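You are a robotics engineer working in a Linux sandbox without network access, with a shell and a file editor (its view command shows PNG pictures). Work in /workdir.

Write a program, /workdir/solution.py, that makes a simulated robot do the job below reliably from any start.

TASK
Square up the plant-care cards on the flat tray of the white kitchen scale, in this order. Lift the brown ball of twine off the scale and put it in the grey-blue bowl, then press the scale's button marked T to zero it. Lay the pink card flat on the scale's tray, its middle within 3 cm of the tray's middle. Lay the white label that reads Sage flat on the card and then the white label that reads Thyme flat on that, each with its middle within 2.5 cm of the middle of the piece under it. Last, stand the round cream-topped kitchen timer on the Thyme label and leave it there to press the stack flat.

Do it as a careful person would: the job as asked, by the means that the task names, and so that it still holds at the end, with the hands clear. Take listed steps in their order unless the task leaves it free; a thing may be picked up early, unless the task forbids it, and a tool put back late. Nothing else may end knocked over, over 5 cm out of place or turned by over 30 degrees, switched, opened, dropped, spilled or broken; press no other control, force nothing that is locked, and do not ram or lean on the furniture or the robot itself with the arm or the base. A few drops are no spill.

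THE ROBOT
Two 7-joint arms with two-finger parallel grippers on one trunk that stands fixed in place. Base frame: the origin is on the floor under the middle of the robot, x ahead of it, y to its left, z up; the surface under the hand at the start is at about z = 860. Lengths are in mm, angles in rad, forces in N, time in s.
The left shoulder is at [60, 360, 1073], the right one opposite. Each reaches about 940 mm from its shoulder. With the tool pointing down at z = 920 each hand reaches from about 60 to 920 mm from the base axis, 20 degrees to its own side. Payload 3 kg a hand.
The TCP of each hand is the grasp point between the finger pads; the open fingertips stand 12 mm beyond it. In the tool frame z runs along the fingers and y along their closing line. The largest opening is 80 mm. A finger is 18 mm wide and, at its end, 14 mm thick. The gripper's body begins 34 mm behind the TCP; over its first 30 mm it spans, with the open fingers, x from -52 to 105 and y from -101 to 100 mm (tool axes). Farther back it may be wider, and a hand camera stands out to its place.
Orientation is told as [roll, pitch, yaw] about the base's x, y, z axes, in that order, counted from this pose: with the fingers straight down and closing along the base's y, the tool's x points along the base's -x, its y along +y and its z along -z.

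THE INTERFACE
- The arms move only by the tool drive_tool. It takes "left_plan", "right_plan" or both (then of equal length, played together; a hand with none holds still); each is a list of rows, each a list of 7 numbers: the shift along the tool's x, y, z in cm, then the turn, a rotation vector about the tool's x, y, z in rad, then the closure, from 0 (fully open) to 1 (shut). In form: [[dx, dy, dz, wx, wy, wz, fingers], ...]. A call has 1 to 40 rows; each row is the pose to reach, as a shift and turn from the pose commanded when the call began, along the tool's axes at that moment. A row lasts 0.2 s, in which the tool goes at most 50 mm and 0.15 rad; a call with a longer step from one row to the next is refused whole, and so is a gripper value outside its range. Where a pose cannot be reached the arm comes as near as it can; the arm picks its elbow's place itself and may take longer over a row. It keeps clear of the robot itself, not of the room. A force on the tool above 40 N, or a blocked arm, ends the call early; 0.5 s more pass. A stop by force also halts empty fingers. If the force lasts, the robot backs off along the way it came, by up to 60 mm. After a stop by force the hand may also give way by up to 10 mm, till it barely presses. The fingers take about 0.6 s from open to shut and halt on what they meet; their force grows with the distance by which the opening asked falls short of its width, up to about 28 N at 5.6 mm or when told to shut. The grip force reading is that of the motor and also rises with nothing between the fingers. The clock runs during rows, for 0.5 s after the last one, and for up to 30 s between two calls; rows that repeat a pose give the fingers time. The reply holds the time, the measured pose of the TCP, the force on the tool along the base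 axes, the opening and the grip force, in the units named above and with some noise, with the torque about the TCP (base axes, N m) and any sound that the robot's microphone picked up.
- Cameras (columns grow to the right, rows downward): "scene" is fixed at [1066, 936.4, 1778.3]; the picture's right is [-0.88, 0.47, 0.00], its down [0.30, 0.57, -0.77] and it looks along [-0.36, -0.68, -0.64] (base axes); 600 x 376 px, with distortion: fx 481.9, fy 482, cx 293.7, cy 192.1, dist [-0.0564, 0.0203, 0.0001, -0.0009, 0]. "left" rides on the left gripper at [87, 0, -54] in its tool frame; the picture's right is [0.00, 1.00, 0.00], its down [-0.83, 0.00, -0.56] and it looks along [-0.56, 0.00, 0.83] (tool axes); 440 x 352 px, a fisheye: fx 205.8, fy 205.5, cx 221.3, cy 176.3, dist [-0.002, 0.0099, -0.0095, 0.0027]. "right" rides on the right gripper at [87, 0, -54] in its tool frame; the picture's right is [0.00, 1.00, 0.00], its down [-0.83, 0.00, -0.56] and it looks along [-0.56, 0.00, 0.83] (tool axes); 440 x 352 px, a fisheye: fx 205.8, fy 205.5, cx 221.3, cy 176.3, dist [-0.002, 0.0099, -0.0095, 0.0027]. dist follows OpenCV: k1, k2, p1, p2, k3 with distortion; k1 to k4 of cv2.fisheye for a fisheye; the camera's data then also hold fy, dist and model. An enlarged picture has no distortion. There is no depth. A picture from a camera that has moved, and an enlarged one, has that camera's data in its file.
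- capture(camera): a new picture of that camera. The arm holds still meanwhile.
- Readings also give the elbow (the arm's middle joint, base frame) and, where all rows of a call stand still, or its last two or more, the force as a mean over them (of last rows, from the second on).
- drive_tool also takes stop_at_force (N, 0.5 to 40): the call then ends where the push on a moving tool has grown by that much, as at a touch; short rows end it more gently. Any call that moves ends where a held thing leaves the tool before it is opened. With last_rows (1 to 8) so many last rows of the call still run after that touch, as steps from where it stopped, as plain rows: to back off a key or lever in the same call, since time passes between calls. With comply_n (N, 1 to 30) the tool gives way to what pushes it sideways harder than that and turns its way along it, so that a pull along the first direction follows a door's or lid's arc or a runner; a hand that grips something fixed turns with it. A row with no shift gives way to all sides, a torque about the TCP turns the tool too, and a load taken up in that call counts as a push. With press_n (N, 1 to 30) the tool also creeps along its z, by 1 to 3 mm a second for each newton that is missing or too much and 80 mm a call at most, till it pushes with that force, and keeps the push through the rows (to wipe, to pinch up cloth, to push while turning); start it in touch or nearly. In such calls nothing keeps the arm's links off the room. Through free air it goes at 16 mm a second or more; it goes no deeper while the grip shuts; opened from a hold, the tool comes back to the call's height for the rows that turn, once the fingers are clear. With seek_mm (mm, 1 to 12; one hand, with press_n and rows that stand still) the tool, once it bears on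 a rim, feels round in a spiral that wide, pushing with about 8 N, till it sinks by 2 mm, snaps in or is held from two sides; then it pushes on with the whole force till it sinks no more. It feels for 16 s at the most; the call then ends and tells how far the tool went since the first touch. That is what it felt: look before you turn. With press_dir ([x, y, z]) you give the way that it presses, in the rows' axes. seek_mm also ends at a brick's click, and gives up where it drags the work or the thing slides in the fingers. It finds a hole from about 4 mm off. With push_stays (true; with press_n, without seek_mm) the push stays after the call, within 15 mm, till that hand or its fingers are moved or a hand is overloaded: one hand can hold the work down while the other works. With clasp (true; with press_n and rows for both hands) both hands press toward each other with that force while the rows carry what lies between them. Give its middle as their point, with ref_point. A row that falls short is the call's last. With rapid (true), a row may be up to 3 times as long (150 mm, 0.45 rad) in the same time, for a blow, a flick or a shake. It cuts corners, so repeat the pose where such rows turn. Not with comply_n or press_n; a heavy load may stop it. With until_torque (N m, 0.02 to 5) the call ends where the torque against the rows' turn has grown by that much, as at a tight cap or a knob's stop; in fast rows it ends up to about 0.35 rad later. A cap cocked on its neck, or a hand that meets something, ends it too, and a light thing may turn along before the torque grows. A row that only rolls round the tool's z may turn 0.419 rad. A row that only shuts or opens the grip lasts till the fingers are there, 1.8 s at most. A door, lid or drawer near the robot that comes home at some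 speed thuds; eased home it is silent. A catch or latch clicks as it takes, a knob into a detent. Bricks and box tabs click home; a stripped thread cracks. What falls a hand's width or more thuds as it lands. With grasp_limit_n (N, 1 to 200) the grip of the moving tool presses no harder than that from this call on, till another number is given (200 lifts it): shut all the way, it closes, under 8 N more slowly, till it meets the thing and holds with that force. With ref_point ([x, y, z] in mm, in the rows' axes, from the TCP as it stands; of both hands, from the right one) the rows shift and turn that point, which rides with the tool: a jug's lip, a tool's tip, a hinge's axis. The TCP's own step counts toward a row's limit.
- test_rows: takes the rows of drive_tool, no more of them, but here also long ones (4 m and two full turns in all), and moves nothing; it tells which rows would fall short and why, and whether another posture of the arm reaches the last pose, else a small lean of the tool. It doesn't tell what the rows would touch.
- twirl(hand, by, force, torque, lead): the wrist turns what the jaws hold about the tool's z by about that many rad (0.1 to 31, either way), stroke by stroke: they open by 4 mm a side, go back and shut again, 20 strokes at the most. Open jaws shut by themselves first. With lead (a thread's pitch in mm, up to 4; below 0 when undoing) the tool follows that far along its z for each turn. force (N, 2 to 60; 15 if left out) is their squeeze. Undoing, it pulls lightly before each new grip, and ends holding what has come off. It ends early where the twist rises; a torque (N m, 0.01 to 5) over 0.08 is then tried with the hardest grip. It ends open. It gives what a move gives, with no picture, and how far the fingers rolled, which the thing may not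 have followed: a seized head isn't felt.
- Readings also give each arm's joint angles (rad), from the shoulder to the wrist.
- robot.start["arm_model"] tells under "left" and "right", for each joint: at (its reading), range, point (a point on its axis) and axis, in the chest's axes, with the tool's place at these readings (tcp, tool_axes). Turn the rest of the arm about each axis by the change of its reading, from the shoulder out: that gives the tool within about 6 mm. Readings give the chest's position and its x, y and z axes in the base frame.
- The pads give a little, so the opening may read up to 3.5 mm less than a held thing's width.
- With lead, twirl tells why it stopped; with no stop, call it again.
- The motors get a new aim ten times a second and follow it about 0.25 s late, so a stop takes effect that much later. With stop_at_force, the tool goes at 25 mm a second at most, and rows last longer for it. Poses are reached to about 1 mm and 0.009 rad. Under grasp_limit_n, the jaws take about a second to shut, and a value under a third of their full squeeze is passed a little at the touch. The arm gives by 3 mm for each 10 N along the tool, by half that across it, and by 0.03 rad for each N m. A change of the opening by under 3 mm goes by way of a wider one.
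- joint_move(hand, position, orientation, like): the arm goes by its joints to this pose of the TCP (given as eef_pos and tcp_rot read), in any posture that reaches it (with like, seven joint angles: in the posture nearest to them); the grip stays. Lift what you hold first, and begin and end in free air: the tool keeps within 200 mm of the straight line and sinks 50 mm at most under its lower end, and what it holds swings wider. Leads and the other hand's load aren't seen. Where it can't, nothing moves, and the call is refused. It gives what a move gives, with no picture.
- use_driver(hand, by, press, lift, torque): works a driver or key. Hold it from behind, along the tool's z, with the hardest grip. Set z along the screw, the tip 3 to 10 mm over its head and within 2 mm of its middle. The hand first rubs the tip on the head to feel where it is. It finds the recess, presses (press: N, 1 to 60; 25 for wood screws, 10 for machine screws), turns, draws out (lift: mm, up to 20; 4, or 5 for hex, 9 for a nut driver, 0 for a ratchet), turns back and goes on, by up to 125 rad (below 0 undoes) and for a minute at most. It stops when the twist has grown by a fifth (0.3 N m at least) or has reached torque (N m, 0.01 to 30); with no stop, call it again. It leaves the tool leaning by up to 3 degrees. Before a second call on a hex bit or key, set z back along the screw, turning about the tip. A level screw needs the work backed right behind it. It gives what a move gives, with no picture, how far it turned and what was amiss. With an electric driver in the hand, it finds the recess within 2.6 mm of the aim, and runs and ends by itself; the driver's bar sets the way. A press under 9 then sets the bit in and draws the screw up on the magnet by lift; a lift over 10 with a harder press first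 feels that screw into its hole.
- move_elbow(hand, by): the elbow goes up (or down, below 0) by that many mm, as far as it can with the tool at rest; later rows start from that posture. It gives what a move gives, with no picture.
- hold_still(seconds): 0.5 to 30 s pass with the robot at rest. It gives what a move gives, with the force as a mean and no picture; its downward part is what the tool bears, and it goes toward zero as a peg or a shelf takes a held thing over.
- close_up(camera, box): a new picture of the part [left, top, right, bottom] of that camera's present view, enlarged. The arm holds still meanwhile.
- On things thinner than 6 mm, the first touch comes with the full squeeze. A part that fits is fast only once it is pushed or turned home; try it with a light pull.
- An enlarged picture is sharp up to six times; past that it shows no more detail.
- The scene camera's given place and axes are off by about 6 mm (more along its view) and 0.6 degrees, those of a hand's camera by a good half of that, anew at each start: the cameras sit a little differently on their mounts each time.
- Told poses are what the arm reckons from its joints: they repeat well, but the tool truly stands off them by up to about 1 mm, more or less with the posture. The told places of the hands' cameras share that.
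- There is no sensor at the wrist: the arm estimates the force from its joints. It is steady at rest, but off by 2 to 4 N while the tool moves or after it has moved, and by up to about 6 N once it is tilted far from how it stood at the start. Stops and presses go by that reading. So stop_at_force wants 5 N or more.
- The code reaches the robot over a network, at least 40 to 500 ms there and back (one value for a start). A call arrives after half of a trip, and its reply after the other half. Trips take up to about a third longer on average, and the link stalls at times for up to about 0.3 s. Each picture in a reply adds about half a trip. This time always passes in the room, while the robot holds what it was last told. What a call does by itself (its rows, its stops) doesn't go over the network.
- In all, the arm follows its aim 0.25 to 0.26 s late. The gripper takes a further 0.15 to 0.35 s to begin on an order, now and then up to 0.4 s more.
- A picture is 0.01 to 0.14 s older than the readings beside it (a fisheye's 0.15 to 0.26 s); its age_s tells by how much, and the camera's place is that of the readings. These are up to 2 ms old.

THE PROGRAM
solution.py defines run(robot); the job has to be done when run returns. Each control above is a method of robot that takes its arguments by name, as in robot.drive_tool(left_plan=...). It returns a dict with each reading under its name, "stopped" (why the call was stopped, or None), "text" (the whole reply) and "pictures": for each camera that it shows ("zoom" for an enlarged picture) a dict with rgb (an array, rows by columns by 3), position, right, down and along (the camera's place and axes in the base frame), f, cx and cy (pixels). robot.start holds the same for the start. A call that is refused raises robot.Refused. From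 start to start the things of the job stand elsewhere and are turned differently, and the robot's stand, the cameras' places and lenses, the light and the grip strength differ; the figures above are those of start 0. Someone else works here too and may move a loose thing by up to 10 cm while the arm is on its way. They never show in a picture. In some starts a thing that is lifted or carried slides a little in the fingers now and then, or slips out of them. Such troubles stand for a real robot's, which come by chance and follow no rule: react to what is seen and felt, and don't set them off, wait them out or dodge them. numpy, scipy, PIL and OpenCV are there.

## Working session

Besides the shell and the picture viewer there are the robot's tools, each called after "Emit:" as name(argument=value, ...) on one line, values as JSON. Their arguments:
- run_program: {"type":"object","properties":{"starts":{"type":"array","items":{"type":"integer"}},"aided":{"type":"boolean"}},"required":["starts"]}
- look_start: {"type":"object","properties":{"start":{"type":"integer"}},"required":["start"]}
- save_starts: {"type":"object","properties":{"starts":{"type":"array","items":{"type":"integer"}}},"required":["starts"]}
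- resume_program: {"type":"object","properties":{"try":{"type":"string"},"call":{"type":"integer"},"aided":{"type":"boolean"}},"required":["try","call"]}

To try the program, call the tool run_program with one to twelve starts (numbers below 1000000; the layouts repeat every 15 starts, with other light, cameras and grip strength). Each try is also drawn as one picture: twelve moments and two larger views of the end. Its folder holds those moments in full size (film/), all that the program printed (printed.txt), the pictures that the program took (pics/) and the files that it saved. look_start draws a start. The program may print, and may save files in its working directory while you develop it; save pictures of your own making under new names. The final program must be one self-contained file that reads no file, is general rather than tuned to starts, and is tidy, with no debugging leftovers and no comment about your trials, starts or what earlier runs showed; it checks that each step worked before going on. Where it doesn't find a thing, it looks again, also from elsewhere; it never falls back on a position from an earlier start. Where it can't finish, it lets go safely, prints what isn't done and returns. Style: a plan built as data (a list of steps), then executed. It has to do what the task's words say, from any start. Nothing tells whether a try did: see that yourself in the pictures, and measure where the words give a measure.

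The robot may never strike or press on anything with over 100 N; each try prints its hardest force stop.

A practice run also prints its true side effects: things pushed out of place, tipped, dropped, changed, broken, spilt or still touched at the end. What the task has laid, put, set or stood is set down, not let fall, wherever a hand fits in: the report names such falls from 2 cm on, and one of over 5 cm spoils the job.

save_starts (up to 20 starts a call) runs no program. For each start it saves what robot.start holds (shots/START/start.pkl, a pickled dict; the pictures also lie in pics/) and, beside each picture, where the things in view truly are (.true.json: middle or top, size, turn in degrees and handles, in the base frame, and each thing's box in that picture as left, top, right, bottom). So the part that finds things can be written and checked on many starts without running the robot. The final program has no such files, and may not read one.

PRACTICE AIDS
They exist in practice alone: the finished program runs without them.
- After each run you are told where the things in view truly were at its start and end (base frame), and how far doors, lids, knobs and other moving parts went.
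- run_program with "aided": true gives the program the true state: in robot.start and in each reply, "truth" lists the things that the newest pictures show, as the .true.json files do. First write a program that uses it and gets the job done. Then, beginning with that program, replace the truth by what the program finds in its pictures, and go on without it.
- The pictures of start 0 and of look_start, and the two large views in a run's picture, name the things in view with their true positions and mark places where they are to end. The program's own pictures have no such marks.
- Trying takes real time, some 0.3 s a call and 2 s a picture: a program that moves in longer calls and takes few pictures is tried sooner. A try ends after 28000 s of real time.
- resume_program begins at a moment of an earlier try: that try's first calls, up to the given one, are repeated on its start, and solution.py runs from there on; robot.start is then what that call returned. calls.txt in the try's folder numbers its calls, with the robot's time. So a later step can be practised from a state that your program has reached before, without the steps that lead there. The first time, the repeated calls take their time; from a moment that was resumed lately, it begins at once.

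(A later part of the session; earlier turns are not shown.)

Emit:
run_program(starts=[136,137,138,139,140,141,142,143,144,145,146,147])

```text
start 136: the program ran to its end; ended at 443 s after 202 calls; force stops 0; side effects: none; picture: runs/035_start136/film.png
truly, at the start (base frame, mm): ball of twine middle [710.0, -10.0, 913.0], turned -90.0 degrees; soaking bowl middle [799.0, 206.0, 890.0], turned 106.0 degrees; kitchen scale tare button middle [604.0, -65.0, 879.0], slid to -0.0 (shut 0.0, open 2.0); index card middle [699.0, -213.0, 861.0], turned 0.0 degrees; kitchen scale pan top [708.0, -10.0, 878.0], turned -90.0 degrees; sage plant label middle [624.0, 252.0, 861.0], turned 0.0 degrees; thyme plant label middle [679.0, 410.0, 861.0], turned 0.0 degrees; kitchen timer middle [808.0, -243.0, 877.0], turned -127.0 degrees; kitchen scale middle [690.0, -10.0, 869.0], turned -90.0 degrees; dial middle [808.0, -243.0, 908.0], turned to 0.0 degrees (shut 0.0, open 355.0); mini pumpkin middle [911.0, -310.0, 893.0], turned -166.0 degrees; mini pumpkin middle [960.0, -140.0, 893.0], turned -27.0 degrees
truly, at the end (base frame, mm): ball of twine middle [790.0, 208.0, 899.0], turned -72.0 degrees; soaking bowl middle [799.0, 206.0, 890.0], turned 106.0 degrees; kitchen scale tare button middle [604.0, -65.0, 879.0], slid to -0.0 (shut 0.0, open 2.0); index card middle [705.0, -10.0, 879.0], turned 1.0 degrees; kitchen scale pan top [708.0, -10.0, 878.0], turned -90.0 degrees; sage plant label middle [705.0, -9.0, 880.0], turned -89.0 degrees; thyme plant label middle [707.0, -8.0, 882.0], turned -89.0 degrees; kitchen timer middle [719.0, -9.0, 900.0], turned -126.0 degrees
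truly, parts that move: kitchen scale tare button slides from 0 (shut) to 2 (open) mm: -0 at the start, -0 to 1.5 on the way, -0 at the end; dial turns from 0 (shut) to 355 (open) degrees: 0 at the start, 0 to 0 on the way, 0 at the end; wire vine sprig turns from 0 (shut) to 80 (open) degrees: 0 at the start, 0 to 0 on the way, 0 at the end; wire vine sprig turns from 0 (shut) to 80 (open) degrees: 0 at the start, 0 to 0 on the way, 0 at the end; wire vine sprig turns from 0 (shut) to 80 (open) degrees: 0 at the start, 0 to 0 on the way, 0 at the end; wire vine sprig turns from 0 (shut) to 80 (open) degrees: 0 at the start, 0 to 0 on the way, 0 at the end; wire vine sprig turns from 0 (shut) to 80 (open) degrees: 0 at the start, 0 to 0 on the way, 0 at the end; wire vine sprig turns from 0 (shut) to 80 (open) degrees: 0 at the start, 0 to 0 on the way, 0 at the end
Done: look over the table
Done: put the ball of twine in the bowl
Done: press T to zero the scale
Done: lay the card on the tray
Done: lay the Sage label on the card
Done: lay the Thyme label on the Sage label
Done: stand the timer on the Thyme label

start 137: the program ran to its end; ended at 405 s after 195 calls; force stops 0; side effects: none; picture: runs/035_start137/film.png
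truly, at the start (base frame, mm): ball of twine middle [710.0, -10.0, 913.0], turned -90.0 degrees; soaking bowl middle [787.0, 211.0, 890.0], turned 67.0 degrees; kitchen scale tare button middle [604.0, -65.0, 879.0], slid to -0.0 (shut 0.0, open 2.0); index card middle [615.0, -264.0, 861.0], turned 0.0 degrees; kitchen scale pan top [708.0, -10.0, 878.0], turned -90.0 degrees; sage plant label middle [602.0, 251.0, 861.0], turned 0.0 degrees; thyme plant label middle [657.0, 429.0, 861.0], turned 0.0 degrees; kitchen timer middle [718.0, -145.0, 877.0], turned 173.0 degrees; dial middle [718.0, -145.0, 908.0], turned to 0.0 degrees (shut 0.0, open 355.0); kitchen scale middle [690.0, -10.0, 869.0], turned -90.0 degrees
truly, at the end (base frame, mm): ball of twine middle [777.0, 215.0, 899.0], turned -72.0 degrees; soaking bowl middle [787.0, 211.0, 890.0], turned 66.0 degrees; kitchen scale tare button middle [604.0, -65.0, 879.0], slid to -0.0 (shut 0.0, open 2.0); index card middle [709.0, -11.0, 879.0], turned -1.0 degrees; kitchen scale pan top [708.0, -10.0, 878.0], turned -90.0 degrees; sage plant label middle [709.0, -10.0, 880.0], turned -91.0 degrees; thyme plant label middle [710.0, -10.0, 882.0], turned -91.0 degrees; kitchen timer middle [725.0, -10.0, 900.0], turned 173.0 degrees
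truly, parts that move: kitchen scale tare button slides from 0 (shut) to 2 (open) mm: -0 at the start, -0 to 1.4 on the way, -0 at the end; dial turns from 0 (shut) to 355 (open) degrees: 0 at the start, 0 to 0.1 on the way, 0.1 at the end; wire vine sprig turns from 0 (shut) to 80 (open) degrees: 0 at the start, 0 to 0 on the way, 0 at the end; wire vine sprig turns from 0 (shut) to 80 (open) degrees: 0 at the start, 0 to 0 on the way, 0 at the end; wire vine sprig turns from 0 (shut) to 80 (open) degrees: 0 at the start, 0 to 0 on the way, 0 at the end; wire vine sprig turns from 0 (shut) to 80 (open) degrees: 0 at the start, 0 to 0 on the way, 0 at the end; wire vine sprig turns from 0 (shut) to 80 (open) degrees: 0 at the start, 0 to 0 on the way, 0 at the end; wire vine sprig turns from 0 (shut) to 80 (open) degrees: 0 at the start, 0 to 0 on the way, 0 at the end
Done: look over the table
Done: put the ball of twine in the bowl
Done: press T to zero the scale
Done: lay the card on the tray
Done: lay the Sage label on the card
Done: lay the Thyme label on the Sage label
Done: stand the timer on the Thyme label

start 138: the program ran to its end; ended at 477 s after 212 calls; force stops 0; side effects: none; picture: runs/035_start138/film.png
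truly, at the start (base frame, mm): ball of twine middle [710.0, -60.0, 913.0], turned -90.0 degrees; soaking bowl middle [799.0, 162.0, 890.0], turned 169.0 degrees; kitchen scale tare button middle [604.0, -115.0, 879.0], slid to -0.0 (shut 0.0, open 2.0); index card middle [633.0, -314.0, 861.0], turned 0.0 degrees; kitchen scale pan top [708.0, -60.0, 878.0], turned -90.0 degrees; sage plant label middle [624.0, 109.0, 861.0], turned 0.0 degrees; thyme plant label middle [676.0, 427.0, 861.0], turned 0.0 degrees; kitchen timer middle [787.0, -213.0, 877.0], turned 92.0 degrees; dial middle [787.0, -213.0, 908.0], turned to 0.0 degrees (shut 0.0, open 355.0); kitchen scale middle [690.0, -60.0, 869.0], turned -90.0 degrees
truly, at the end (base frame, mm): ball of twine middle [791.0, 165.0, 899.0], turned -73.0 degrees; soaking bowl middle [799.0, 162.0, 890.0], turned 169.0 degrees; kitchen scale tare button middle [604.0, -115.0, 879.0], slid to -0.0 (shut 0.0, open 2.0); index card middle [707.0, -61.0, 879.0], turned -1.0 degrees; kitchen scale pan top [708.0, -60.0, 878.0], turned -90.0 degrees; sage plant label middle [709.0, -61.0, 880.0], turned -91.0 degrees; thyme plant label middle [709.0, -60.0, 882.0], turned -92.0 degrees; kitchen timer middle [722.0, -61.0, 900.0], turned 93.0 degrees; dial middle [722.0, -61.0, 931.0], turned to 0.0 degrees (shut 0.0, open 355.0); kitchen scale middle [690.0, -60.0, 869.0], turned -90.0 degrees
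truly, parts that move: kitchen scale tare button slides from 0 (shut) to 2 (open) mm: -0 at the start, -0 to 1.4 on the way, -0 at the end; dial turns from 0 (shut) to 355 (open) degrees: 0 at the start, 0 to 0 on the way, 0 at the end; wire vine sprig turns from 0 (shut) to 80 (open) degrees: 0 at the start, 0 to 0 on the way, 0 at the end; wire vine sprig turns from 0 (shut) to 80 (open) degrees: 0 at the start, 0 to 0 on the way, 0 at the end; wire vine sprig turns from 0 (shut) to 80 (open) degrees: 0 at the start, 0 to 0 on the way, 0 at the end; wire vine sprig turns from 0 (shut) to 80 (open) degrees: 0 at the start, 0 to 0 on the way, 0 at the end; wire vine sprig turns from 0 (shut) to 80 (open) degrees: 0 at the start, 0 to 0 on the way, 0 at the end; wire vine sprig turns from 0 (shut) to 80 (open) degrees: 0 at the start, 0 to 0 on the way, 0 at the end
Done: look over the table
Done: put the ball of twine in the bowl
Done: press T to zero the scale
Done: lay the card on the tray
While trying to lay the Sage label on the card: the fingers missed the Sage label
Done: lay the Sage label on the card
Done: lay the Thyme label on the Sage label
Done: stand the timer on the Thyme label

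start 139: the program ran to its end; ended at 413 s after 209 calls; force stops 0; side effects: none; picture: runs/035_start139/film.png
truly, at the start (base frame, mm): ball of twine middle [710.0, -110.0, 913.0], turned -90.0 degrees; soaking bowl middle [802.0, 122.0, 890.0], turned 1.0 degrees; kitchen scale tare button middle [604.0, -165.0, 879.0], slid to -0.0 (shut 0.0, open 2.0); index card middle [669.0, -347.0, 861.0], turned 0.0 degrees; kitchen scale pan top [708.0, -110.0, 878.0], turned -90.0 degrees; sage plant label middle [656.0, 98.0, 861.0], turned 0.0 degrees; thyme plant label middle [631.0, 424.0, 861.0], turned 0.0 degrees; kitchen timer middle [758.0, -244.0, 877.0], turned 11.0 degrees; dial middle [758.0, -244.0, 908.0], turned to 0.0 degrees (shut 0.0, open 355.0); kitchen scale middle [690.0, -110.0, 869.0], turned -90.0 degrees
truly, at the end (base frame, mm): ball of twine middle [789.0, 127.0, 899.0], turned -72.0 degrees; soaking bowl middle [802.0, 122.0, 890.0], turned 1.0 degrees; kitchen scale tare button middle [604.0, -165.0, 879.0], slid to -0.0 (shut 0.0, open 2.0); index card middle [703.0, -109.0, 879.0], turned 0.0 degrees; kitchen scale pan top [708.0, -110.0, 878.0], turned -90.0 degrees; sage plant label middle [703.0, -108.0, 880.0], turned 80.0 degrees; thyme plant label middle [704.0, -108.0, 882.0], turned 80.0 degrees; kitchen timer middle [695.0, -106.0, 900.0], turned 15.0 degrees; dial middle [695.0, -106.0, 931.0], turned to 0.0 degrees (shut 0.0, open 355.0); kitchen scale middle [690.0, -110.0, 869.0], turned -90.0 degrees
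truly, parts that move: kitchen scale tare button slides from 0 (shut) to 2 (open) mm: -0 at the start, -0 to 1.5 on the way, -0 at the end; dial turns from 0 (shut) to 355 (open) degrees: 0 at the start, 0 to 0 on the way, 0 at the end; wire vine sprig turns from 0 (shut) to 80 (open) degrees: 0 at the start, 0 to 0 on the way, 0 at the end; wire vine sprig turns from 0 (shut) to 80 (open) degrees: 0 at the start, 0 to 0 on the way, 0 at the end; wire vine sprig turns from 0 (shut) to 80 (open) degrees: 0 at the start, 0 to 0 on the way, 0 at the end; wire vine sprig turns from 0 (shut) to 80 (open) degrees: 0 at the start, 0 to 0 on the way, 0 at the end; wire vine sprig turns from 0 (shut) to 80 (open) degrees: 0 at the start, 0 to 0 on the way, 0 at the end; wire vine sprig turns from 0 (shut) to 80 (open) degrees: 0 at the start, 0 to 0 on the way, 0 at the end
Done: look over the table
Done: put the ball of twine in the bowl
Done: press T to zero the scale
Done: lay the card on the tray
Done: lay the Sage label on the card
Done: lay the Thyme label on the Sage label
While trying to stand the timer on the Thyme label: the timer is no longer where it was
Done: stand the timer on the Thyme label

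start 140: the program ran to its end; ended at 425 s after 215 calls; force stops 0; side effects: none; picture: runs/035_start140/film.png
truly, at the start (base frame, mm): ball of twine middle [660.0, -60.0, 913.0], turned -90.0 degrees; soaking bowl middle [696.0, 177.0, 890.0], turned 16.0 degrees; kitchen scale tare button middle [554.0, -115.0, 879.0], slid to -0.0 (shut 0.0, open 2.0); index card middle [583.0, -267.0, 861.0], turned 0.0 degrees; kitchen scale pan top [658.0, -60.0, 878.0], turned -90.0 degrees; sage plant label middle [560.0, 121.0, 861.0], turned 0.0 degrees; thyme plant label middle [642.0, 455.0, 861.0], turned 0.0 degrees; kitchen timer middle [709.0, -266.0, 877.0], turned 146.0 degrees; dial middle [709.0, -266.0, 908.0], turned to 0.0 degrees (shut 0.0, open 355.0); kitchen scale middle [640.0, -60.0, 869.0], turned -90.0 degrees; mini pumpkin middle [910.0, -190.0, 893.0], turned -27.0 degrees; mini pumpkin middle [861.0, -360.0, 893.0], turned -166.0 degrees
truly, at the end (base frame, mm): ball of twine middle [688.0, 181.0, 899.0], turned -115.0 degrees; soaking bowl middle [696.0, 177.0, 890.0], turned 16.0 degrees; kitchen scale tare button middle [554.0, -115.0, 879.0], slid to -0.0 (shut 0.0, open 2.0); index card middle [658.0, -60.0, 879.0], turned 1.0 degrees; kitchen scale pan top [658.0, -60.0, 878.0], turned -90.0 degrees; sage plant label middle [657.0, -59.0, 880.0], turned -89.0 degrees; thyme plant label middle [657.0, -60.0, 882.0], turned -89.0 degrees; kitchen timer middle [669.0, -61.0, 900.0], turned 146.0 degrees; dial middle [669.0, -61.0, 931.0], turned to 0.0 degrees (shut 0.0, open 355.0); mini pumpkin middle [861.0, -360.0, 893.0], turned -166.0 degrees; kitchen scale middle [640.0, -60.0, 869.0], turned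 -90.0 degrees
truly, parts that move: kitchen scale tare button slides from 0 (shut) to 2 (open) mm: -0 at the start, -0 to 1.5 on the way, -0 at the end; dial turns from 0 (shut) to 355 (open) degrees: 0 at the start, 0 to 0 on the way, 0 at the end; wire vine sprig turns from 0 (shut) to 80 (open) degrees: 0 at the start, 0 to 0 on the way, 0 at the end; wire vine sprig turns from 0 (shut) to 80 (open) degrees: 0 at the start, 0 to 0 on the way, 0 at the end; wire vine sprig turns from 0 (shut) to 80 (open) degrees: 0 at the start, 0 to 0 on the way, 0 at the end; wire vine sprig turns from 0 (shut) to 80 (open) degrees: 0 at the start, 0 to 0 on the way, 0 at the end; wire vine sprig turns from 0 (shut) to 80 (open) degrees: 0 at the start, 0 to 0 on the way, 0 at the end; wire vine sprig turns from 0 (shut) to 80 (open) degrees: 0 at the start, 0 to 0 on the way, 0 at the end
Done: look over the table
While trying to put the ball of twine in the bowl: the ball is no longer where it was
Done: put the ball of twine in the bowl
Done: press T to zero the scale
Done: lay the card on the tray
Done: lay the Sage label on the card
Done: lay the Thyme label on the Sage label
Done: stand the timer on the Thyme label

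start 141: the program ran to its end; ended at 470 s after 194 calls; force stops 0; side effects: none; picture: runs/035_start141/film.png
truly, at the start (base frame, mm): ball of twine middle [660.0, -60.0, 913.0], turned -90.0 degrees; soaking bowl middle [777.0, 158.0, 890.0], turned -8.0 degrees; kitchen scale tare button middle [554.0, -115.0, 879.0], slid to -0.0 (shut 0.0, open 2.0); index card middle [617.0, -260.0, 861.0], turned 0.0 degrees; kitchen scale pan top [658.0, -60.0, 878.0], turned -90.0 degrees; sage plant label middle [565.0, 198.0, 861.0], turned 0.0 degrees; thyme plant label middle [711.0, 375.0, 861.0], turned 0.0 degrees; kitchen timer middle [742.0, -310.0, 877.0], turned 46.0 degrees; dial middle [742.0, -310.0, 908.0], turned to 0.0 degrees (shut 0.0, open 355.0); kitchen scale middle [640.0, -60.0, 869.0], turned -90.0 degrees; mini pumpkin middle [861.0, -360.0, 893.0], turned -166.0 degrees; mini pumpkin middle [910.0, -190.0, 893.0], turned -27.0 degrees
truly, at the end (base frame, mm): ball of twine middle [769.0, 160.0, 899.0], turned -71.0 degrees; soaking bowl middle [777.0, 158.0, 890.0], turned -8.0 degrees; kitchen scale tare button middle [554.0, -115.0, 879.0], slid to -0.0 (shut 0.0, open 2.0); index card middle [658.0, -61.0, 879.0], turned 2.0 degrees; kitchen scale pan top [658.0, -60.0, 878.0], turned -90.0 degrees; sage plant label middle [659.0, -60.0, 880.0], turned 92.0 degrees; thyme plant label middle [660.0, -59.0, 882.0], turned 93.0 degrees; kitchen timer middle [650.0, -60.0, 900.0], turned 46.0 degrees; dial middle [650.0, -60.0, 931.0], turned to 0.0 degrees (shut 0.0, open 355.0); mini pumpkin middle [861.0, -360.0, 893.0], turned -166.0 degrees; kitchen scale middle [640.0, -60.0, 869.0], turned -90.0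 degrees
truly, parts that move: kitchen scale tare button slides from 0 (shut) to 2 (open) mm: -0 at the start, -0 to 1.5 on the way, -0 at the end; dial turns from 0 (shut) to 355 (open) degrees: 0 at the start, 0 to 0 on the way, 0 at the end; wire vine sprig turns from 0 (shut) to 80 (open) degrees: 0 at the start, 0 to 0 on the way, 0 at the end; wire vine sprig turns from 0 (shut) to 80 (open) degrees: 0 at the start, 0 to 0 on the way, 0 at the end; wire vine sprig turns from 0 (shut) to 80 (open) degrees: 0 at the start, 0 to 0 on the way, 0 at the end; wire vine sprig turns from 0 (shut) to 80 (open) degrees: 0 at the start, 0 to 0 on the way, 0 at the end; wire vine sprig turns from 0 (shut) to 80 (open) degrees: 0 at the start, 0 to 0 on the way, 0 at the end; wire vine sprig turns from 0 (shut) to 80 (open) degrees: 0 at the start, 0 to 0 on the way, 0 at the end
Done: look over the table
Done: put the ball of twine in the bowl
Done: press T to zero the scale
Done: lay the card on the tray
Done: lay the Sage label on the card
Done: lay the Thyme label on the Sage label
Done: stand the timer on the Thyme label

start 142: the program ran to its end; ended at 458 s after 202 calls; force stops 0; side effects: none; picture: runs/035_start142/film.png
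truly, at the start (base frame, mm): ball of twine middle [710.0, -60.0, 913.0], turned -90.0 degrees; soaking bowl middle [764.0, 165.0, 890.0], turned 148.0 degrees; kitchen scale tare button middle [604.0, -115.0, 879.0], slid to -0.0 (shut 0.0, open 2.0); index card middle [673.0, -292.0, 861.0], turned 0.0 degrees; kitchen scale pan top [708.0, -60.0, 878.0], turned -90.0 degrees; sage plant label middle [616.0, 239.0, 861.0], turned 0.0 degrees; thyme plant label middle [699.0, 457.0, 861.0], turned 0.0 degrees; kitchen timer middle [802.0, -217.0, 877.0], turned 34.0 degrees; kitchen scale middle [690.0, -60.0, 869.0], turned -90.0 degrees; dial middle [802.0, -217.0, 908.0], turned to 0.0 degrees (shut 0.0, open 355.0)
truly, at the end (base frame, mm): ball of twine middle [754.0, 168.0, 899.0], turned -73.0 degrees; soaking bowl middle [764.0, 165.0, 890.0], turned 148.0 degrees; kitchen scale tare button middle [604.0, -115.0, 879.0], slid to -0.0 (shut 0.0, open 2.0); index card middle [707.0, -60.0, 879.0], turned -6.0 degrees; kitchen scale pan top [708.0, -60.0, 878.0], turned -90.0 degrees; sage plant label middle [707.0, -58.0, 880.0], turned -96.0 degrees; thyme plant label middle [706.0, -58.0, 882.0], turned -97.0 degrees; kitchen timer middle [718.0, -60.0, 900.0], turned 34.0 degrees; dial middle [718.0, -60.0, 931.0], turned to 0.0 degrees (shut 0.0, open 355.0); kitchen scale middle [690.0, -60.0, 869.0], turned -90.0 degrees
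truly, parts that move: kitchen scale tare button slides from 0 (shut) to 2 (open) mm: -0 at the start, -0 to 1.5 on the way, -0 at the end; dial turns from 0 (shut) to 355 (open) degrees: 0 at the start, 0 to 0 on the way, 0 at the end; wire vine sprig turns from 0 (shut) to 80 (open) degrees: 0 at the start, 0 to 0 on the way, 0 at the end; wire vine sprig turns from 0 (shut) to 80 (open) degrees: 0 at the start, 0 to 0 on the way, 0 at the end; wire vine sprig turns from 0 (shut) to 80 (open) degrees: 0 at the start, 0 to 0 on the way, 0 at the end; wire vine sprig turns from 0 (shut) to 80 (open) degrees: 0 at the start, 0 to 0 on the way, 0 at the end; wire vine sprig turns from 0 (shut) to 80 (open) degrees: 0 at the start, 0 to 0 on the way, 0 at the end; wire vine sprig turns from 0 (shut) to 80 (open) degrees: 0 at the start, 0 to 0 on the way, 0 at the end
Done: look over the table
Done: put the ball of twine in the bowl
Done: press T to zero the scale
Done: lay the card on the tray
Done: lay the Sage label on the card
Done: lay the Thyme label on the Sage label
Done: stand the timer on the Thyme label

start 143: the program ran to its end; ended at 438 s after 203 calls; force stops 0; side effects: none; picture: runs/035_start143/film.png
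truly, at the start (base frame, mm): ball of twine middle [760.0, -60.0, 913.0], turned -90.0 degrees; soaking bowl middle [776.0, 278.0, 890.0], turned -89.0 degrees; kitchen scale tare button middle [654.0, -115.0, 879.0], slid to -0.0 (shut 0.0, open 2.0); index card middle [739.0, -311.0, 861.0], turned 0.0 degrees; kitchen scale pan top [758.0, -60.0, 878.0], turned -90.0 degrees; sage plant label middle [690.0, 120.0, 861.0], turned 0.0 degrees; thyme plant label middle [757.0, 454.0, 861.0], turned 0.0 degrees; kitchen timer middle [773.0, -210.0, 877.0], turned 39.0 degrees; dial middle [773.0, -210.0, 908.0], turned to 0.0 degrees (shut 0.0, open 355.0); kitchen scale middle [740.0, -60.0, 869.0], turned -90.0 degrees
truly, at the end (base frame, mm): ball of twine middle [760.0, 284.0, 899.0], turned -69.0 degrees; soaking bowl middle [776.0, 278.0, 890.0], turned -89.0 degrees; kitchen scale tare button middle [654.0, -115.0, 879.0], slid to -0.0 (shut 0.0, open 2.0); index card middle [760.0, -60.0, 879.0], turned 0.0 degrees; kitchen scale pan top [758.0, -60.0, 878.0], turned -90.0 degrees; sage plant label middle [757.0, -60.0, 880.0], turned -91.0 degrees; thyme plant label middle [758.0, -60.0, 882.0], turned -91.0 degrees; kitchen timer middle [775.0, -60.0, 900.0], turned 39.0 degrees
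truly, parts that move: kitchen scale tare button slides from 0 (shut) to 2 (open) mm: -0 at the start, -0 to 2 on the way, -0 at the end; dial turns from 0 (shut) to 355 (open) degrees: 0 at the start, 0 to 0.2 on the way, 0.2 at the end; wire vine sprig turns from 0 (shut) to 80 (open) degrees: 0 at the start, 0 to 0 on the way, 0 at the end; wire vine sprig turns from 0 (shut) to 80 (open) degrees: 0 at the start, 0 to 0 on the way, 0 at the end; wire vine sprig turns from 0 (shut) to 80 (open) degrees: 0 at the start, 0 to 0 on the way, 0 at the end; wire vine sprig turns from 0 (shut) to 80 (open) degrees: 0 at the start, 0 to 0 on the way, 0 at the end; wire vine sprig turns from 0 (shut) to 80 (open) degrees: 0 at the start, 0 to 0 on the way, 0 at the end; wire vine sprig turns from 0 (shut) to 80 (open) degrees: 0 at the start, 0 to 0 on the way, 0 at the end
Done: look over the table
Done: put the ball of twine in the bowl
Done: press T to zero the scale
Done: lay the card on the tray
Done: lay the Sage label on the card
Done: lay the Thyme label on the Sage label
Done: stand the timer on the Thyme label

start 144: the program ran to its end; ended at 428 s after 189 calls; force stops 1, the hardest at 40 N; side effects: none; picture: runs/035_start144/film.png
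truly, at the start (base frame, mm): ball of twine middle [660.0, -110.0, 913.0], turned -90.0 degrees; soaking bowl middle [727.0, 144.0, 890.0], turned -103.0 degrees; kitchen scale tare button middle [554.0, -165.0, 879.0], slid to -0.0 (shut 0.0, open 2.0); index card middle [584.0, -248.0, 861.0], turned 0.0 degrees; kitchen scale pan top [658.0, -110.0, 878.0], turned -90.0 degrees; sage plant label middle [545.0, 61.0, 861.0], turned 0.0 degrees; thyme plant label middle [596.0, 347.0, 861.0], turned 0.0 degrees; kitchen timer middle [741.0, -372.0, 877.0], turned -46.0 degrees; kitchen scale middle [640.0, -110.0, 869.0], turned -90.0 degrees; dial middle [741.0, -372.0, 908.0], turned to 0.0 degrees (shut 0.0, open 355.0)
truly, at the end (base frame, mm): ball of twine middle [717.0, 148.0, 899.0], turned -70.0 degrees; soaking bowl middle [727.0, 144.0, 890.0], turned -103.0 degrees; kitchen scale tare button middle [554.0, -165.0, 879.0], slid to -0.0 (shut 0.0, open 2.0); index card middle [653.0, -111.0, 879.0], turned 0.0 degrees; kitchen scale pan top [658.0, -110.0, 878.0], turned -90.0 degrees; sage plant label middle [651.0, -110.0, 880.0], turned 90.0 degrees; thyme plant label middle [653.0, -111.0, 882.0], turned 91.0 degrees; kitchen timer middle [643.0, -113.0, 900.0], turned -46.0 degrees; dial middle [643.0, -113.0, 931.0], turned to 0.1 degrees (shut 0.0, open 355.0); kitchen scale middle [640.0, -110.0, 869.0], turned -90.0 degrees; mini pumpkin middle [861.0, -410.0, 893.0], turned -166.0 degrees
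truly, parts that move: kitchen scale tare button slides from 0 (shut) to 2 (open) mm: -0 at the start, -0 to 2 on the way, -0 at the end; dial turns from 0 (shut) to 355 (open) degrees: 0 at the start, 0 to 0.1 on the way, 0.1 at the end; wire vine sprig turns from 0 (shut) to 80 (open) degrees: 0 at the start, 0 to 0 on the way, 0 at the end; wire vine sprig turns from 0 (shut) to 80 (open) degrees: 0 at the start, 0 to 0 on the way, 0 at the end; wire vine sprig turns from 0 (shut) to 80 (open) degrees: 0 at the start, 0 to 0 on the way, 0 at the end; wire vine sprig turns from 0 (shut) to 80 (open) degrees: 0 at the start, 0 to 0 on the way, 0 at the end; wire vine sprig turns from 0 (shut) to 80 (open) degrees: 0 at the start, 0 to 0 on the way, 0 at the end; wire vine sprig turns from 0 (shut) to 80 (open) degrees: 0 at the start, 0 to 0 on the way, 0 at the end
Done: look over the table
Done: put the ball of twine in the bowl
Done: press T to zero the scale
Done: lay the card on the tray
Done: lay the Sage label on the card
Done: lay the Thyme label on the Sage label
Done: stand the timer on the Thyme label

start 145: the program ran to its end; ended at 456 s after 211 calls; force stops 1, the hardest at 40 N; side effects: none; picture: runs/035_start145/film.png
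truly, at the start (base frame, mm): ball of twine middle [710.0, -60.0, 913.0], turned -90.0 degrees; soaking bowl middle [779.0, 245.0, 890.0], turned -39.0 degrees; kitchen scale tare button middle [604.0, -115.0, 879.0], slid to -0.0 (shut 0.0, open 2.0); index card middle [653.0, -319.0, 861.0], turned 0.0 degrees; kitchen scale pan top [708.0, -60.0, 878.0], turned -90.0 degrees; sage plant label middle [622.0, 97.0, 861.0], turned 0.0 degrees; thyme plant label middle [619.0, 372.0, 861.0], turned 0.0 degrees; kitchen timer middle [806.0, -238.0, 877.0], turned 22.0 degrees; kitchen scale middle [690.0, -60.0, 869.0], turned -90.0 degrees; dial middle [806.0, -238.0, 908.0], turned to 0.0 degrees (shut 0.0, open 355.0)
truly, at the end (base frame, mm): ball of twine middle [771.0, 247.0, 899.0], turned -106.0 degrees; soaking bowl middle [779.0, 245.0, 890.0], turned -39.0 degrees; kitchen scale tare button middle [604.0, -115.0, 879.0], slid to -0.0 (shut 0.0, open 2.0); index card middle [705.0, -61.0, 879.0], turned 1.0 degrees; kitchen scale pan top [708.0, -60.0, 878.0], turned -90.0 degrees; sage plant label middle [704.0, -58.0, 880.0], turned 91.0 degrees; thyme plant label middle [705.0, -59.0, 882.0], turned 91.0 degrees; kitchen timer middle [696.0, -62.0, 900.0], turned 23.0 degrees; dial middle [696.0, -62.0, 931.0], turned to 0.0 degrees (shut 0.0, open 355.0); kitchen scale middle [690.0, -60.0, 869.0], turned -90.0 degrees
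truly, parts that move: kitchen scale tare button slides from 0 (shut) to 2 (open) mm: -0 at the start, -0 to 2 on the way, -0 at the end; dial turns from 0 (shut) to 355 (open) degrees: 0 at the start, 0 to 0 on the way, 0 at the end; wire vine sprig turns from 0 (shut) to 80 (open) degrees: 0 at the start, 0 to 0 on the way, 0 at the end; wire vine sprig turns from 0 (shut) to 80 (open) degrees: 0 at the start, 0 to 0 on the way, 0 at the end; wire vine sprig turns from 0 (shut) to 80 (open) degrees: 0 at the start, 0 to 0 on the way, 0 at the end; wire vine sprig turns from 0 (shut) to 80 (open) degrees: 0 at the start, 0 to 0 on the way, 0 at the end; wire vine sprig turns from 0 (shut) to 80 (open) degrees: 0 at the start, 0 to 0 on the way, 0 at the end; wire vine sprig turns from 0 (shut) to 80 (open) degrees: 0 at the start, 0 to 0 on the way, 0 at the end
Done: look over the table
While trying to put the ball of twine in the bowl: the ball is no longer where it was
Done: put the ball of twine in the bowl
Done: press T to zero the scale
Done: lay the card on the tray
Done: lay the Sage label on the card
Done: lay the Thyme label on the Sage label
Done: stand the timer on the Thyme label

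start 146: the program ran to its end; ended at 389 s after 187 calls; force stops 0; side effects: none; picture: runs/035_start146/film.png
truly, at the start (base frame, mm): ball of twine middle [710.0, -60.0, 913.0], turned -90.0 degrees; soaking bowl middle [818.0, 180.0, 890.0], turned 165.0 degrees; kitchen scale tare button middle [604.0, -115.0, 879.0], slid to -0.0 (shut 0.0, open 2.0); index card middle [700.0, -196.0, 861.0], turned 0.0 degrees; kitchen scale pan top [708.0, -60.0, 878.0], turned -90.0 degrees; sage plant label middle [625.0, 102.0, 861.0], turned 0.0 degrees; thyme plant label middle [624.0, 270.0, 861.0], turned 0.0 degrees; kitchen timer middle [831.0, -219.0, 877.0], turned -29.0 degrees; kitchen scale middle [690.0, -60.0, 869.0], turned -90.0 degrees; dial middle [831.0, -219.0, 908.0], turned to 0.0 degrees (shut 0.0, open 355.0)
truly, at the end (base frame, mm): ball of twine middle [809.0, 183.0, 899.0], turned -71.0 degrees; soaking bowl middle [818.0, 180.0, 890.0], turned 165.0 degrees; kitchen scale tare button middle [604.0, -115.0, 879.0], slid to -0.0 (shut 0.0, open 2.0); index card middle [701.0, -61.0, 879.0], turned -1.0 degrees; kitchen scale pan top [708.0, -60.0, 878.0], turned -90.0 degrees; sage plant label middle [703.0, -61.0, 880.0], turned 90.0 degrees; thyme plant label middle [703.0, -62.0, 882.0], turned 90.0 degrees; kitchen timer middle [692.0, -63.0, 900.0], turned -29.0 degrees; dial middle [692.0, -63.0, 931.0], turned to 0.0 degrees (shut 0.0, open 355.0); kitchen scale middle [690.0, -60.0, 869.0], turned -90.0 degrees
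truly, parts that move: kitchen scale tare button slides from 0 (shut) to 2 (open) mm: -0 at the start, -0 to 1.4 on the way, -0 at the end; dial turns from 0 (shut) to 355 (open) degrees: 0 at the start, 0 to 0 on the way, 0 at the end; wire vine sprig turns from 0 (shut) to 80 (open) degrees: 0 at the start, 0 to 0 on the way, 0 at the end; wire vine sprig turns from 0 (shut) to 80 (open) degrees: 0 at the start, 0 to 0 on the way, 0 at the end; wire vine sprig turns from 0 (shut) to 80 (open) degrees: 0 at the start, 0 to 0 on the way, 0 at the end; wire vine sprig turns from 0 (shut) to 80 (open) degrees: 0 at the start, 0 to 0 on the way, 0 at the end; wire vine sprig turns from 0 (shut) to 80 (open) degrees: 0 at the start, 0 to 0 on the way, 0 at the end; wire vine sprig turns from 0 (shut) to 80 (open) degrees: 0 at the start, 0 to 0 on the way, 0 at the end
Done: look over the table
Done: put the ball of twine in the bowl
Done: press T to zero the scale
Done: lay the card on the tray
Done: lay the Sage label on the card
Done: lay the Thyme label on the Sage label
Done: stand the timer on the Thyme label

start 147: the program ran to its end; ended at 445 s after 221 calls; force stops 0; side effects: none; picture: runs/035_start147/film.png
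truly, at the start (base frame, mm): ball of twine middle [760.0, -10.0, 913.0], turned -90.0 degrees; soaking bowl middle [840.0, 180.0, 890.0], turned -90.0 degrees; kitchen scale tare button middle [654.0, -65.0, 879.0], slid to -0.0 (shut 0.0, open 2.0); index card middle [721.0, -177.0, 861.0], turned 0.0 degrees; kitchen scale pan top [758.0, -10.0, 878.0], turned -90.0 degrees; sage plant label middle [699.0, 289.0, 861.0], turned 0.0 degrees; thyme plant label middle [768.0, 379.0, 861.0], turned 0.0 degrees; kitchen timer middle [872.0, -172.0, 877.0], turned 135.0 degrees; kitchen scale middle [740.0, -10.0, 869.0], turned -90.0 degrees; dial middle [872.0, -172.0, 908.0], turned to 0.0 degrees (shut 0.0, open 355.0)
truly, at the end (base frame, mm): ball of twine middle [830.0, 182.0, 899.0], turned -75.0 degrees; soaking bowl middle [840.0, 180.0, 890.0], turned -90.0 degrees; kitchen scale tare button middle [654.0, -65.0, 879.0], slid to -0.0 (shut 0.0, open 2.0); index card middle [749.0, -10.0, 879.0], turned -2.0 degrees; kitchen scale pan top [758.0, -10.0, 878.0], turned -90.0 degrees; sage plant label middle [750.0, -10.0, 880.0], turned 88.0 degrees; thyme plant label middle [751.0, -10.0, 882.0], turned 88.0 degrees; kitchen timer middle [740.0, -10.0, 900.0], turned 135.0 degrees
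truly, parts that move: kitchen scale tare button slides from 0 (shut) to 2 (open) mm: -0 at the start, -0 to 1.5 on the way, -0 at the end; dial turns from 0 (shut) to 355 (open) degrees: 0 at the start, 0 to 0 on the way, 0 at the end; wire vine sprig turns from 0 (shut) to 80 (open) degrees: 0 at the start, 0 to 0 on the way, 0 at the end; wire vine sprig turns from 0 (shut) to 80 (open) degrees: 0 at the start, 0 to 0 on the way, 0 at the end; wire vine sprig turns from 0 (shut) to 80 (open) degrees: 0 at the start, 0 to 0 on the way, 0 at the end; wire vine sprig turns from 0 (shut) to 80 (open) degrees: 0 at the start, 0 to 0 on the way, 0 at the end; wire vine sprig turns from 0 (shut) to 80 (open) degrees: 0 at the start, 0 to 0 on the way, 0 at the end; wire vine sprig turns from 0 (shut) to 80 (open) degrees: 0 at the start, 0 to 0 on the way, 0 at the end
Done: look over the table
Done: put the ball of twine in the bowl
Done: press T to zero the scale
Done: lay the card on the tray
Done: lay the Sage label on the card
Done: lay the Thyme label on the Sage label
Done: stand the timer on the Thyme label
```

```bash
cd /workdir && ls runs/035_start144 && for s in 144 145 143; do echo == $s; grep -n -i "force\|stop" runs/035_start$s/calls.txt | cut -c1-260 | head -30; done; grep -n "def press" -A48 src/e_job.py
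```

```text
calls.txt
film
film.png
pics
printed.txt
solution.py
== 144
== 145
== 143
76:    def press_tare(self):
77-        """Presses T with the shut fingers and listens for its click."""
78-        button = self.known["button"] = Pose(self.find("scale").to_base(BUTTON), base=TRAY)
79-        arm = self.take("right")
80-        above = level(button.xy, TRAY + FINGERTIP + 12)
81-        arm.preset(0)
82-        arm.travel(above + 25 * UP, facing())
83-        self.confirm("button", arm)
84-        arm.move(above, facing())
85-        arm.feel(TRAY + FINGERTIP - 3, force=8)
86-        self.zeroed = "click" in arm.reply["text"]
87-        arm.move(above + 30 * UP, step=12)
88-
89-    def is_zeroed(self):
90-        return self.zeroed
91-
92-    def stroke(self, start, end, base, yaw, pitch):
93-        """Slides the card along under two lightly pressing fingertips, until they stick."""
94-        arm, axes = self.take("right"), facing(yaw, pitch)
95-        height = base + CARD_THICK + FINGERTIP * np.cos(pitch) + 9 * np.sin(pitch)
96-        back = FINGERTIP * np.sin(pitch) * heading(yaw)
97-        arm.preset(30)
98-        arm.travel(level(start + back, height + 25), axes)
99-        arm.settle(level(start + back, height + 25), axes)
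100-        arm.touch(height)
101-        height = arm.position[2]
102-        pressed, slid = ((level(xy + back, height - 1.6), axes) for xy in (start, end))
103-        sliding = between(pressed, slid, max(3, apart(start, end) / 34))
104-        arm.drive([pressed] * 2 + sliding + [slid, (slid[0] + 5 * UP, axes)], stop_at_force=25)
105-        arm.move(arm.position + 20 * UP, step=10)
106-
107-    def overhang(self, card):
108-        """How far the card juts out over the table's edge."""
109-        corners = card.to_base([(CARD_LENGTH / 2, 0), (-CARD_LENGTH / 2, 0)])
110-        return -self.edge.to_local(corners)[:, 0].min()
111-
112-    def draw_card_to_edge(self):
113-        """Drags the card until its near end juts out over the table's edge."""
114-        self.find("timer")
115-        card = self.find("card")
116-        inward = heading(self.edge.yaw)
117-        for _ in range(10):
118-            missing = OVERHANG - self.overhang(card)
119-            if missing < 4:
120-                return
121-            ways = [(yaw, card.xy + along * inward) for along in (38, 15, -10, -35)
122-                    for yaw in (0, 0.4, -0.4, 0.8, -0.8, 1.57)]
123-            length = min(missing + min(0.25 * missing, 9), 130)
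124-            yaw, start = max(ways, key=lambda way: min(12, *(
```

View /workdir/runs/035_start144/film.png

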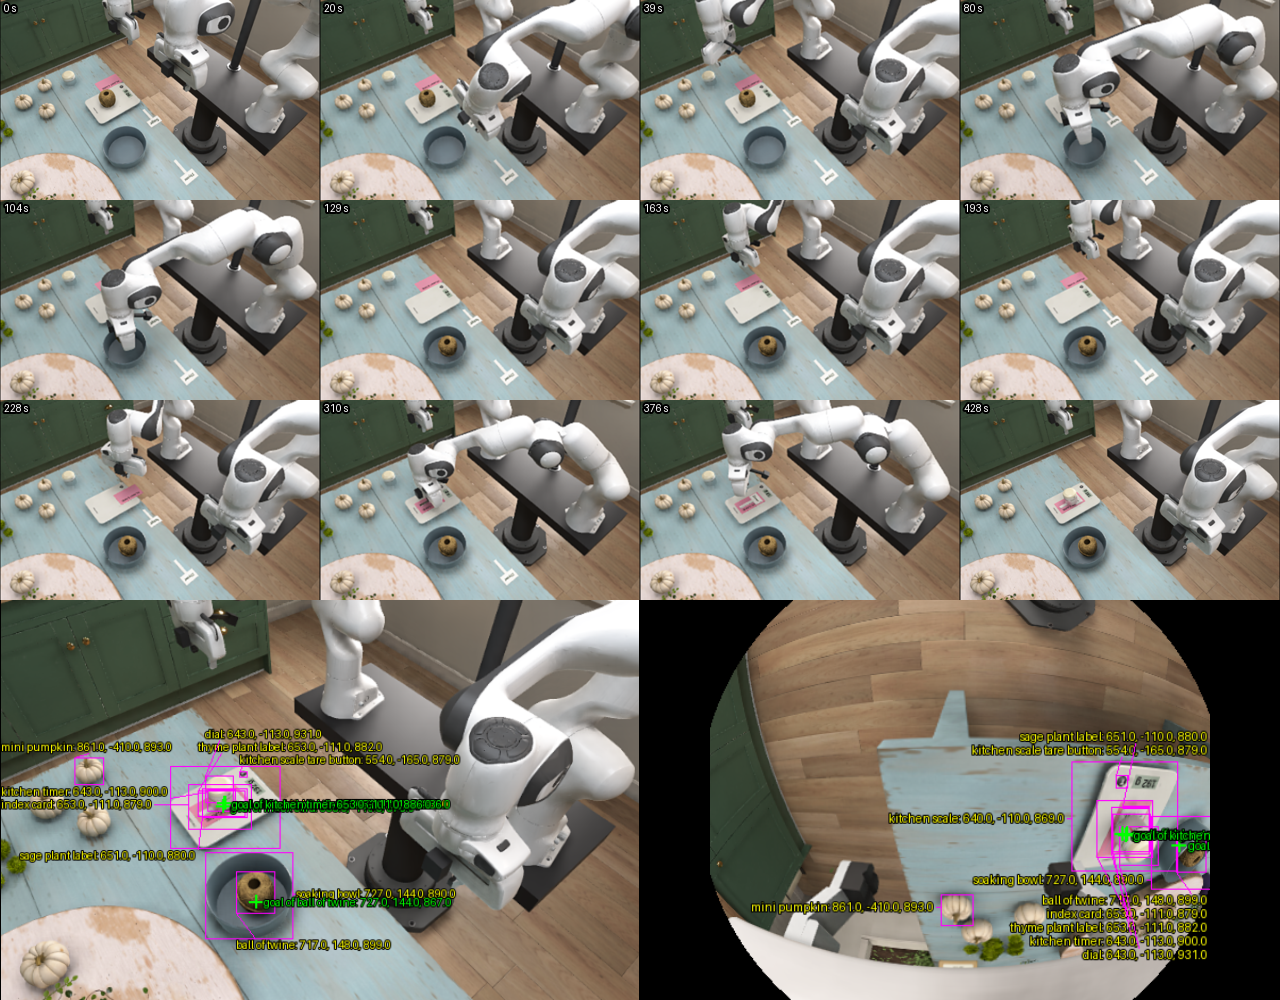

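```bash
cd /workdir && head -5 runs/035_start144/calls.txt; wc -l runs/035_start144/calls.txt; sed -n 30,80p runs/035_start144/calls.txt | cut -c1-200; grep -n "def feel" -A26 src/c_arm.py; grep -n "def touch" -A22 src/c_arm.py; grep -n "def drive" -A34 src/c_arm.py
```

```text
1 2.9 s drive_tool
2 4.9 s drive_tool
3 5.2 s capture
4 8.6 s drive_tool
5 8.9 s capture
189 runs/035_start144/calls.txt
30 69.9 s drive_tool
31 70.2 s capture
32 72.5 s drive_tool
33 72.8 s capture
34 77.0 s drive_tool
35 80.3 s drive_tool
36 80.7 s capture
37 81.1 s close_up
38 86.7 s drive_tool
39 87.0 s capture
40 87.4 s close_up
41 89.4 s drive_tool
42 89.7 s capture
43 93.5 s drive_tool
44 95.5 s drive_tool
45 104.3 s drive_tool
46 105.7 s drive_tool
47 106.0 s capture
48 109.6 s drive_tool
49 115.8 s drive_tool
50 117.8 s drive_tool
51 119.8 s drive_tool
52 121.8 s drive_tool
53 122.1 s capture
54 122.6 s close_up
55 124.7 s drive_tool
56 125.0 s capture
57 125.4 s close_up
58 129.0 s drive_tool
59 132.4 s drive_tool
60 132.8 s capture
61 133.2 s close_up
62 137.2 s drive_tool
63 137.5 s capture
64 138.9 s drive_tool
65 142.9 s drive_tool
66 144.7 s drive_tool
67 147.1 s drive_tool
68 147.5 s capture
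69 147.9 s close_up
70 162.7 s drive_tool
71 163.1 s capture
72 163.5 s close_up
73 168.6 s drive_tool
74 168.9 s capture
75 169.3 s close_up
76 172.1 s drive_tool
77 172.4 s capture
78 172.9 s close_up
79 175.9 s drive_tool
80 177.1 s drive_tool
163:    def feel(self, lowest, force=6.0, step=1.0):
164-        """Sinks gently to a height, and tells whether it touched something on the way."""
165-        goal = level(self.position[:2], lowest), self.axes
166-        return self.drive(between(self.pose, goal, step), stop_at_force=force)
167-
168-    def touch(self, expected, within=5.0):
169-        """Sinks until it bears on something, which must be at about the expected height."""
170-        if self.position[2] > expected + within + 3 and self.feel(expected + within, 9.0, 4.0):
171-            raise Trouble(f"something is in the way under the {self.hand} hand")
172-        if not self.feel(expected - within - 5):
173-            raise Trouble(f"the {self.hand} hand found nothing to bear on")
174-
175-    def preset(self, gap):
176-        """Sets the opening that the fingers take with the next move."""
177-        self.closure, self.load = 1 - gap / 80, None
178-
179-    def release(self, gap):
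180-        self.preset(gap)
181-        self.drive([self.pose] * 4)
182-
183-    def grip(self, name, narrowest, widest, force=200.0):
184-        """Shuts the fingers on a thing and checks its width."""
185-        self.preset(0)
186-        self.drive([self.pose] * 5, grasp_limit_n=force)
187-        if not narrowest < self.reading("finger_gap") < widest:
188-            raise Trouble(f"the fingers missed the {name}")
189-        self.load = Load(name, narrowest, [self.pose])
168:    def touch(self, expected, within=5.0):
169-        """Sinks until it bears on something, which must be at about the expected height."""
170-        if self.position[2] > expected + within + 3 and self.feel(expected + within, 9.0, 4.0):
171-            raise Trouble(f"something is in the way under the {self.hand} hand")
172-        if not self.feel(expected - within - 5):
173-            raise Trouble(f"the {self.hand} hand found nothing to bear on")
174-
175-    def preset(self, gap):
176-        """Sets the opening that the fingers take with the next move."""
177-        self.closure, self.load = 1 - gap / 80, None
178-
179-    def release(self, gap):
180-        self.preset(gap)
181-        self.drive([self.pose] * 4)
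182-
183-    def grip(self, name, narrowest, widest, force=200.0):
184-        """Shuts the fingers on a thing and checks its width."""
185-        self.preset(0)
186-        self.drive([self.pose] * 5, grasp_limit_n=force)
187-        if not narrowest < self.reading("finger_gap") < widest:
188-            raise Trouble(f"the fingers missed the {name}")
189-        self.load = Load(name, narrowest, [self.pose])
190-
114:    def drive(self, poses, **options):
115-        """Plays the poses as rows, and tells whether the motion was stopped."""
116-        while poses:
117-            count = next((k for k, row in enumerate(self.rows(poses[:40]))
118-                          if np.linalg.norm(row[3:6]) > 2.8), 40)
119-            plan = {f"{self.hand}_plan": self.rows(poses[:count])}
120-            self.reply = self.robot.drive_tool(**plan, **options)
121-            if self.load and self.reading("finger_gap") < self.load.narrowest:
122-                name, self.load = self.load.name, None
123-                raise Trouble(f"the {name} slipped out of the fingers")
124-            if self.reply["stopped"]:
125-                return True
126-            poses = poses[count:]
127-        return False
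128-
129-    def follow(self, waypoints, step=35.0, turn=0.12, **options):
130-        """Moves through the poses in straight lines."""
131-        poses = [self.pose]
132-        for waypoint in waypoints:
133-            poses += between(poses[-1], waypoint, step, turn)
134-        if self.drive(poses[1:] + poses[-1:], **options):
135-            raise Trouble(f"the {self.hand} hand was stopped on its way")
136-
137-    def move(self, position, axes=None, **options):
138-        self.follow([(position, self.axes if axes is None else axes)], **options)
139-
140-    def settle(self, position, axes):
141-        """Takes out what is left of the error after a longer move."""
142-        for _ in range(2):
143-            if np.linalg.norm(self.position - position) > 0.6:
144-                self.move(position, axes)
145-
146-    def travel(self, position, axes):
147-        """Goes to a pose over the top of everything, turning the way that the wrist allows."""
148-        ends = self.pose, (position, axes)
```

```bash
cd /workdir && cat dev/build.sh; ls dev
```

```text
#!/bin/bash
cd /workdir; cat src/*.py > solution.py; [ "$1" = final ] || cat dev/log.py $@ >> solution.py; python3 -m pyflakes solution.py 2>/dev/null; (cd /tmp; python3 -c "import runpy; runpy.run_path(\"/workdir/solution.py\")"); wc -l solution.py
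an7.py
armmodel.py
base.py
build.sh
d1.py
d2.py
drop.py
e1.py
e2.py
e3.py
e4.py
e5.py
e6.py
e7.py
e8.py
e9.py
ed1.py
ed10.py
ed2.py
ed3.py
ed4.py
ed5.py
ed6.py
ed7.py
ed8.py
ed9.py
ends025.png
ends028.png
fallen.pkl
final_v4.py
k1.py
l1.py
l10.py
l11.pkl
l11.py
l12.py
l2.py
l3.py
l4.py
l5.py
l6.pkl
l6.py
l7.py
l8.py
l9.py
lib.py
log.py
m1.png
m109.png
m127.py
m2.png
mont.py
mounts.pkl
off.py
p1.py
s1.py
sub.py
t109.py
tbowl.pkl
tbowl.py
tbowl2.py
tbowl3.py
tbowl4.py
tbowl5.py
tbowl6.py
tmoved.py
ttimer.pkl
ttimer.py
util.py
v1.py
v10.py
v2.py
v3.py
v4.py
v5.py
v6.py
v7.py
v8.py
v9.py
x1.py
```

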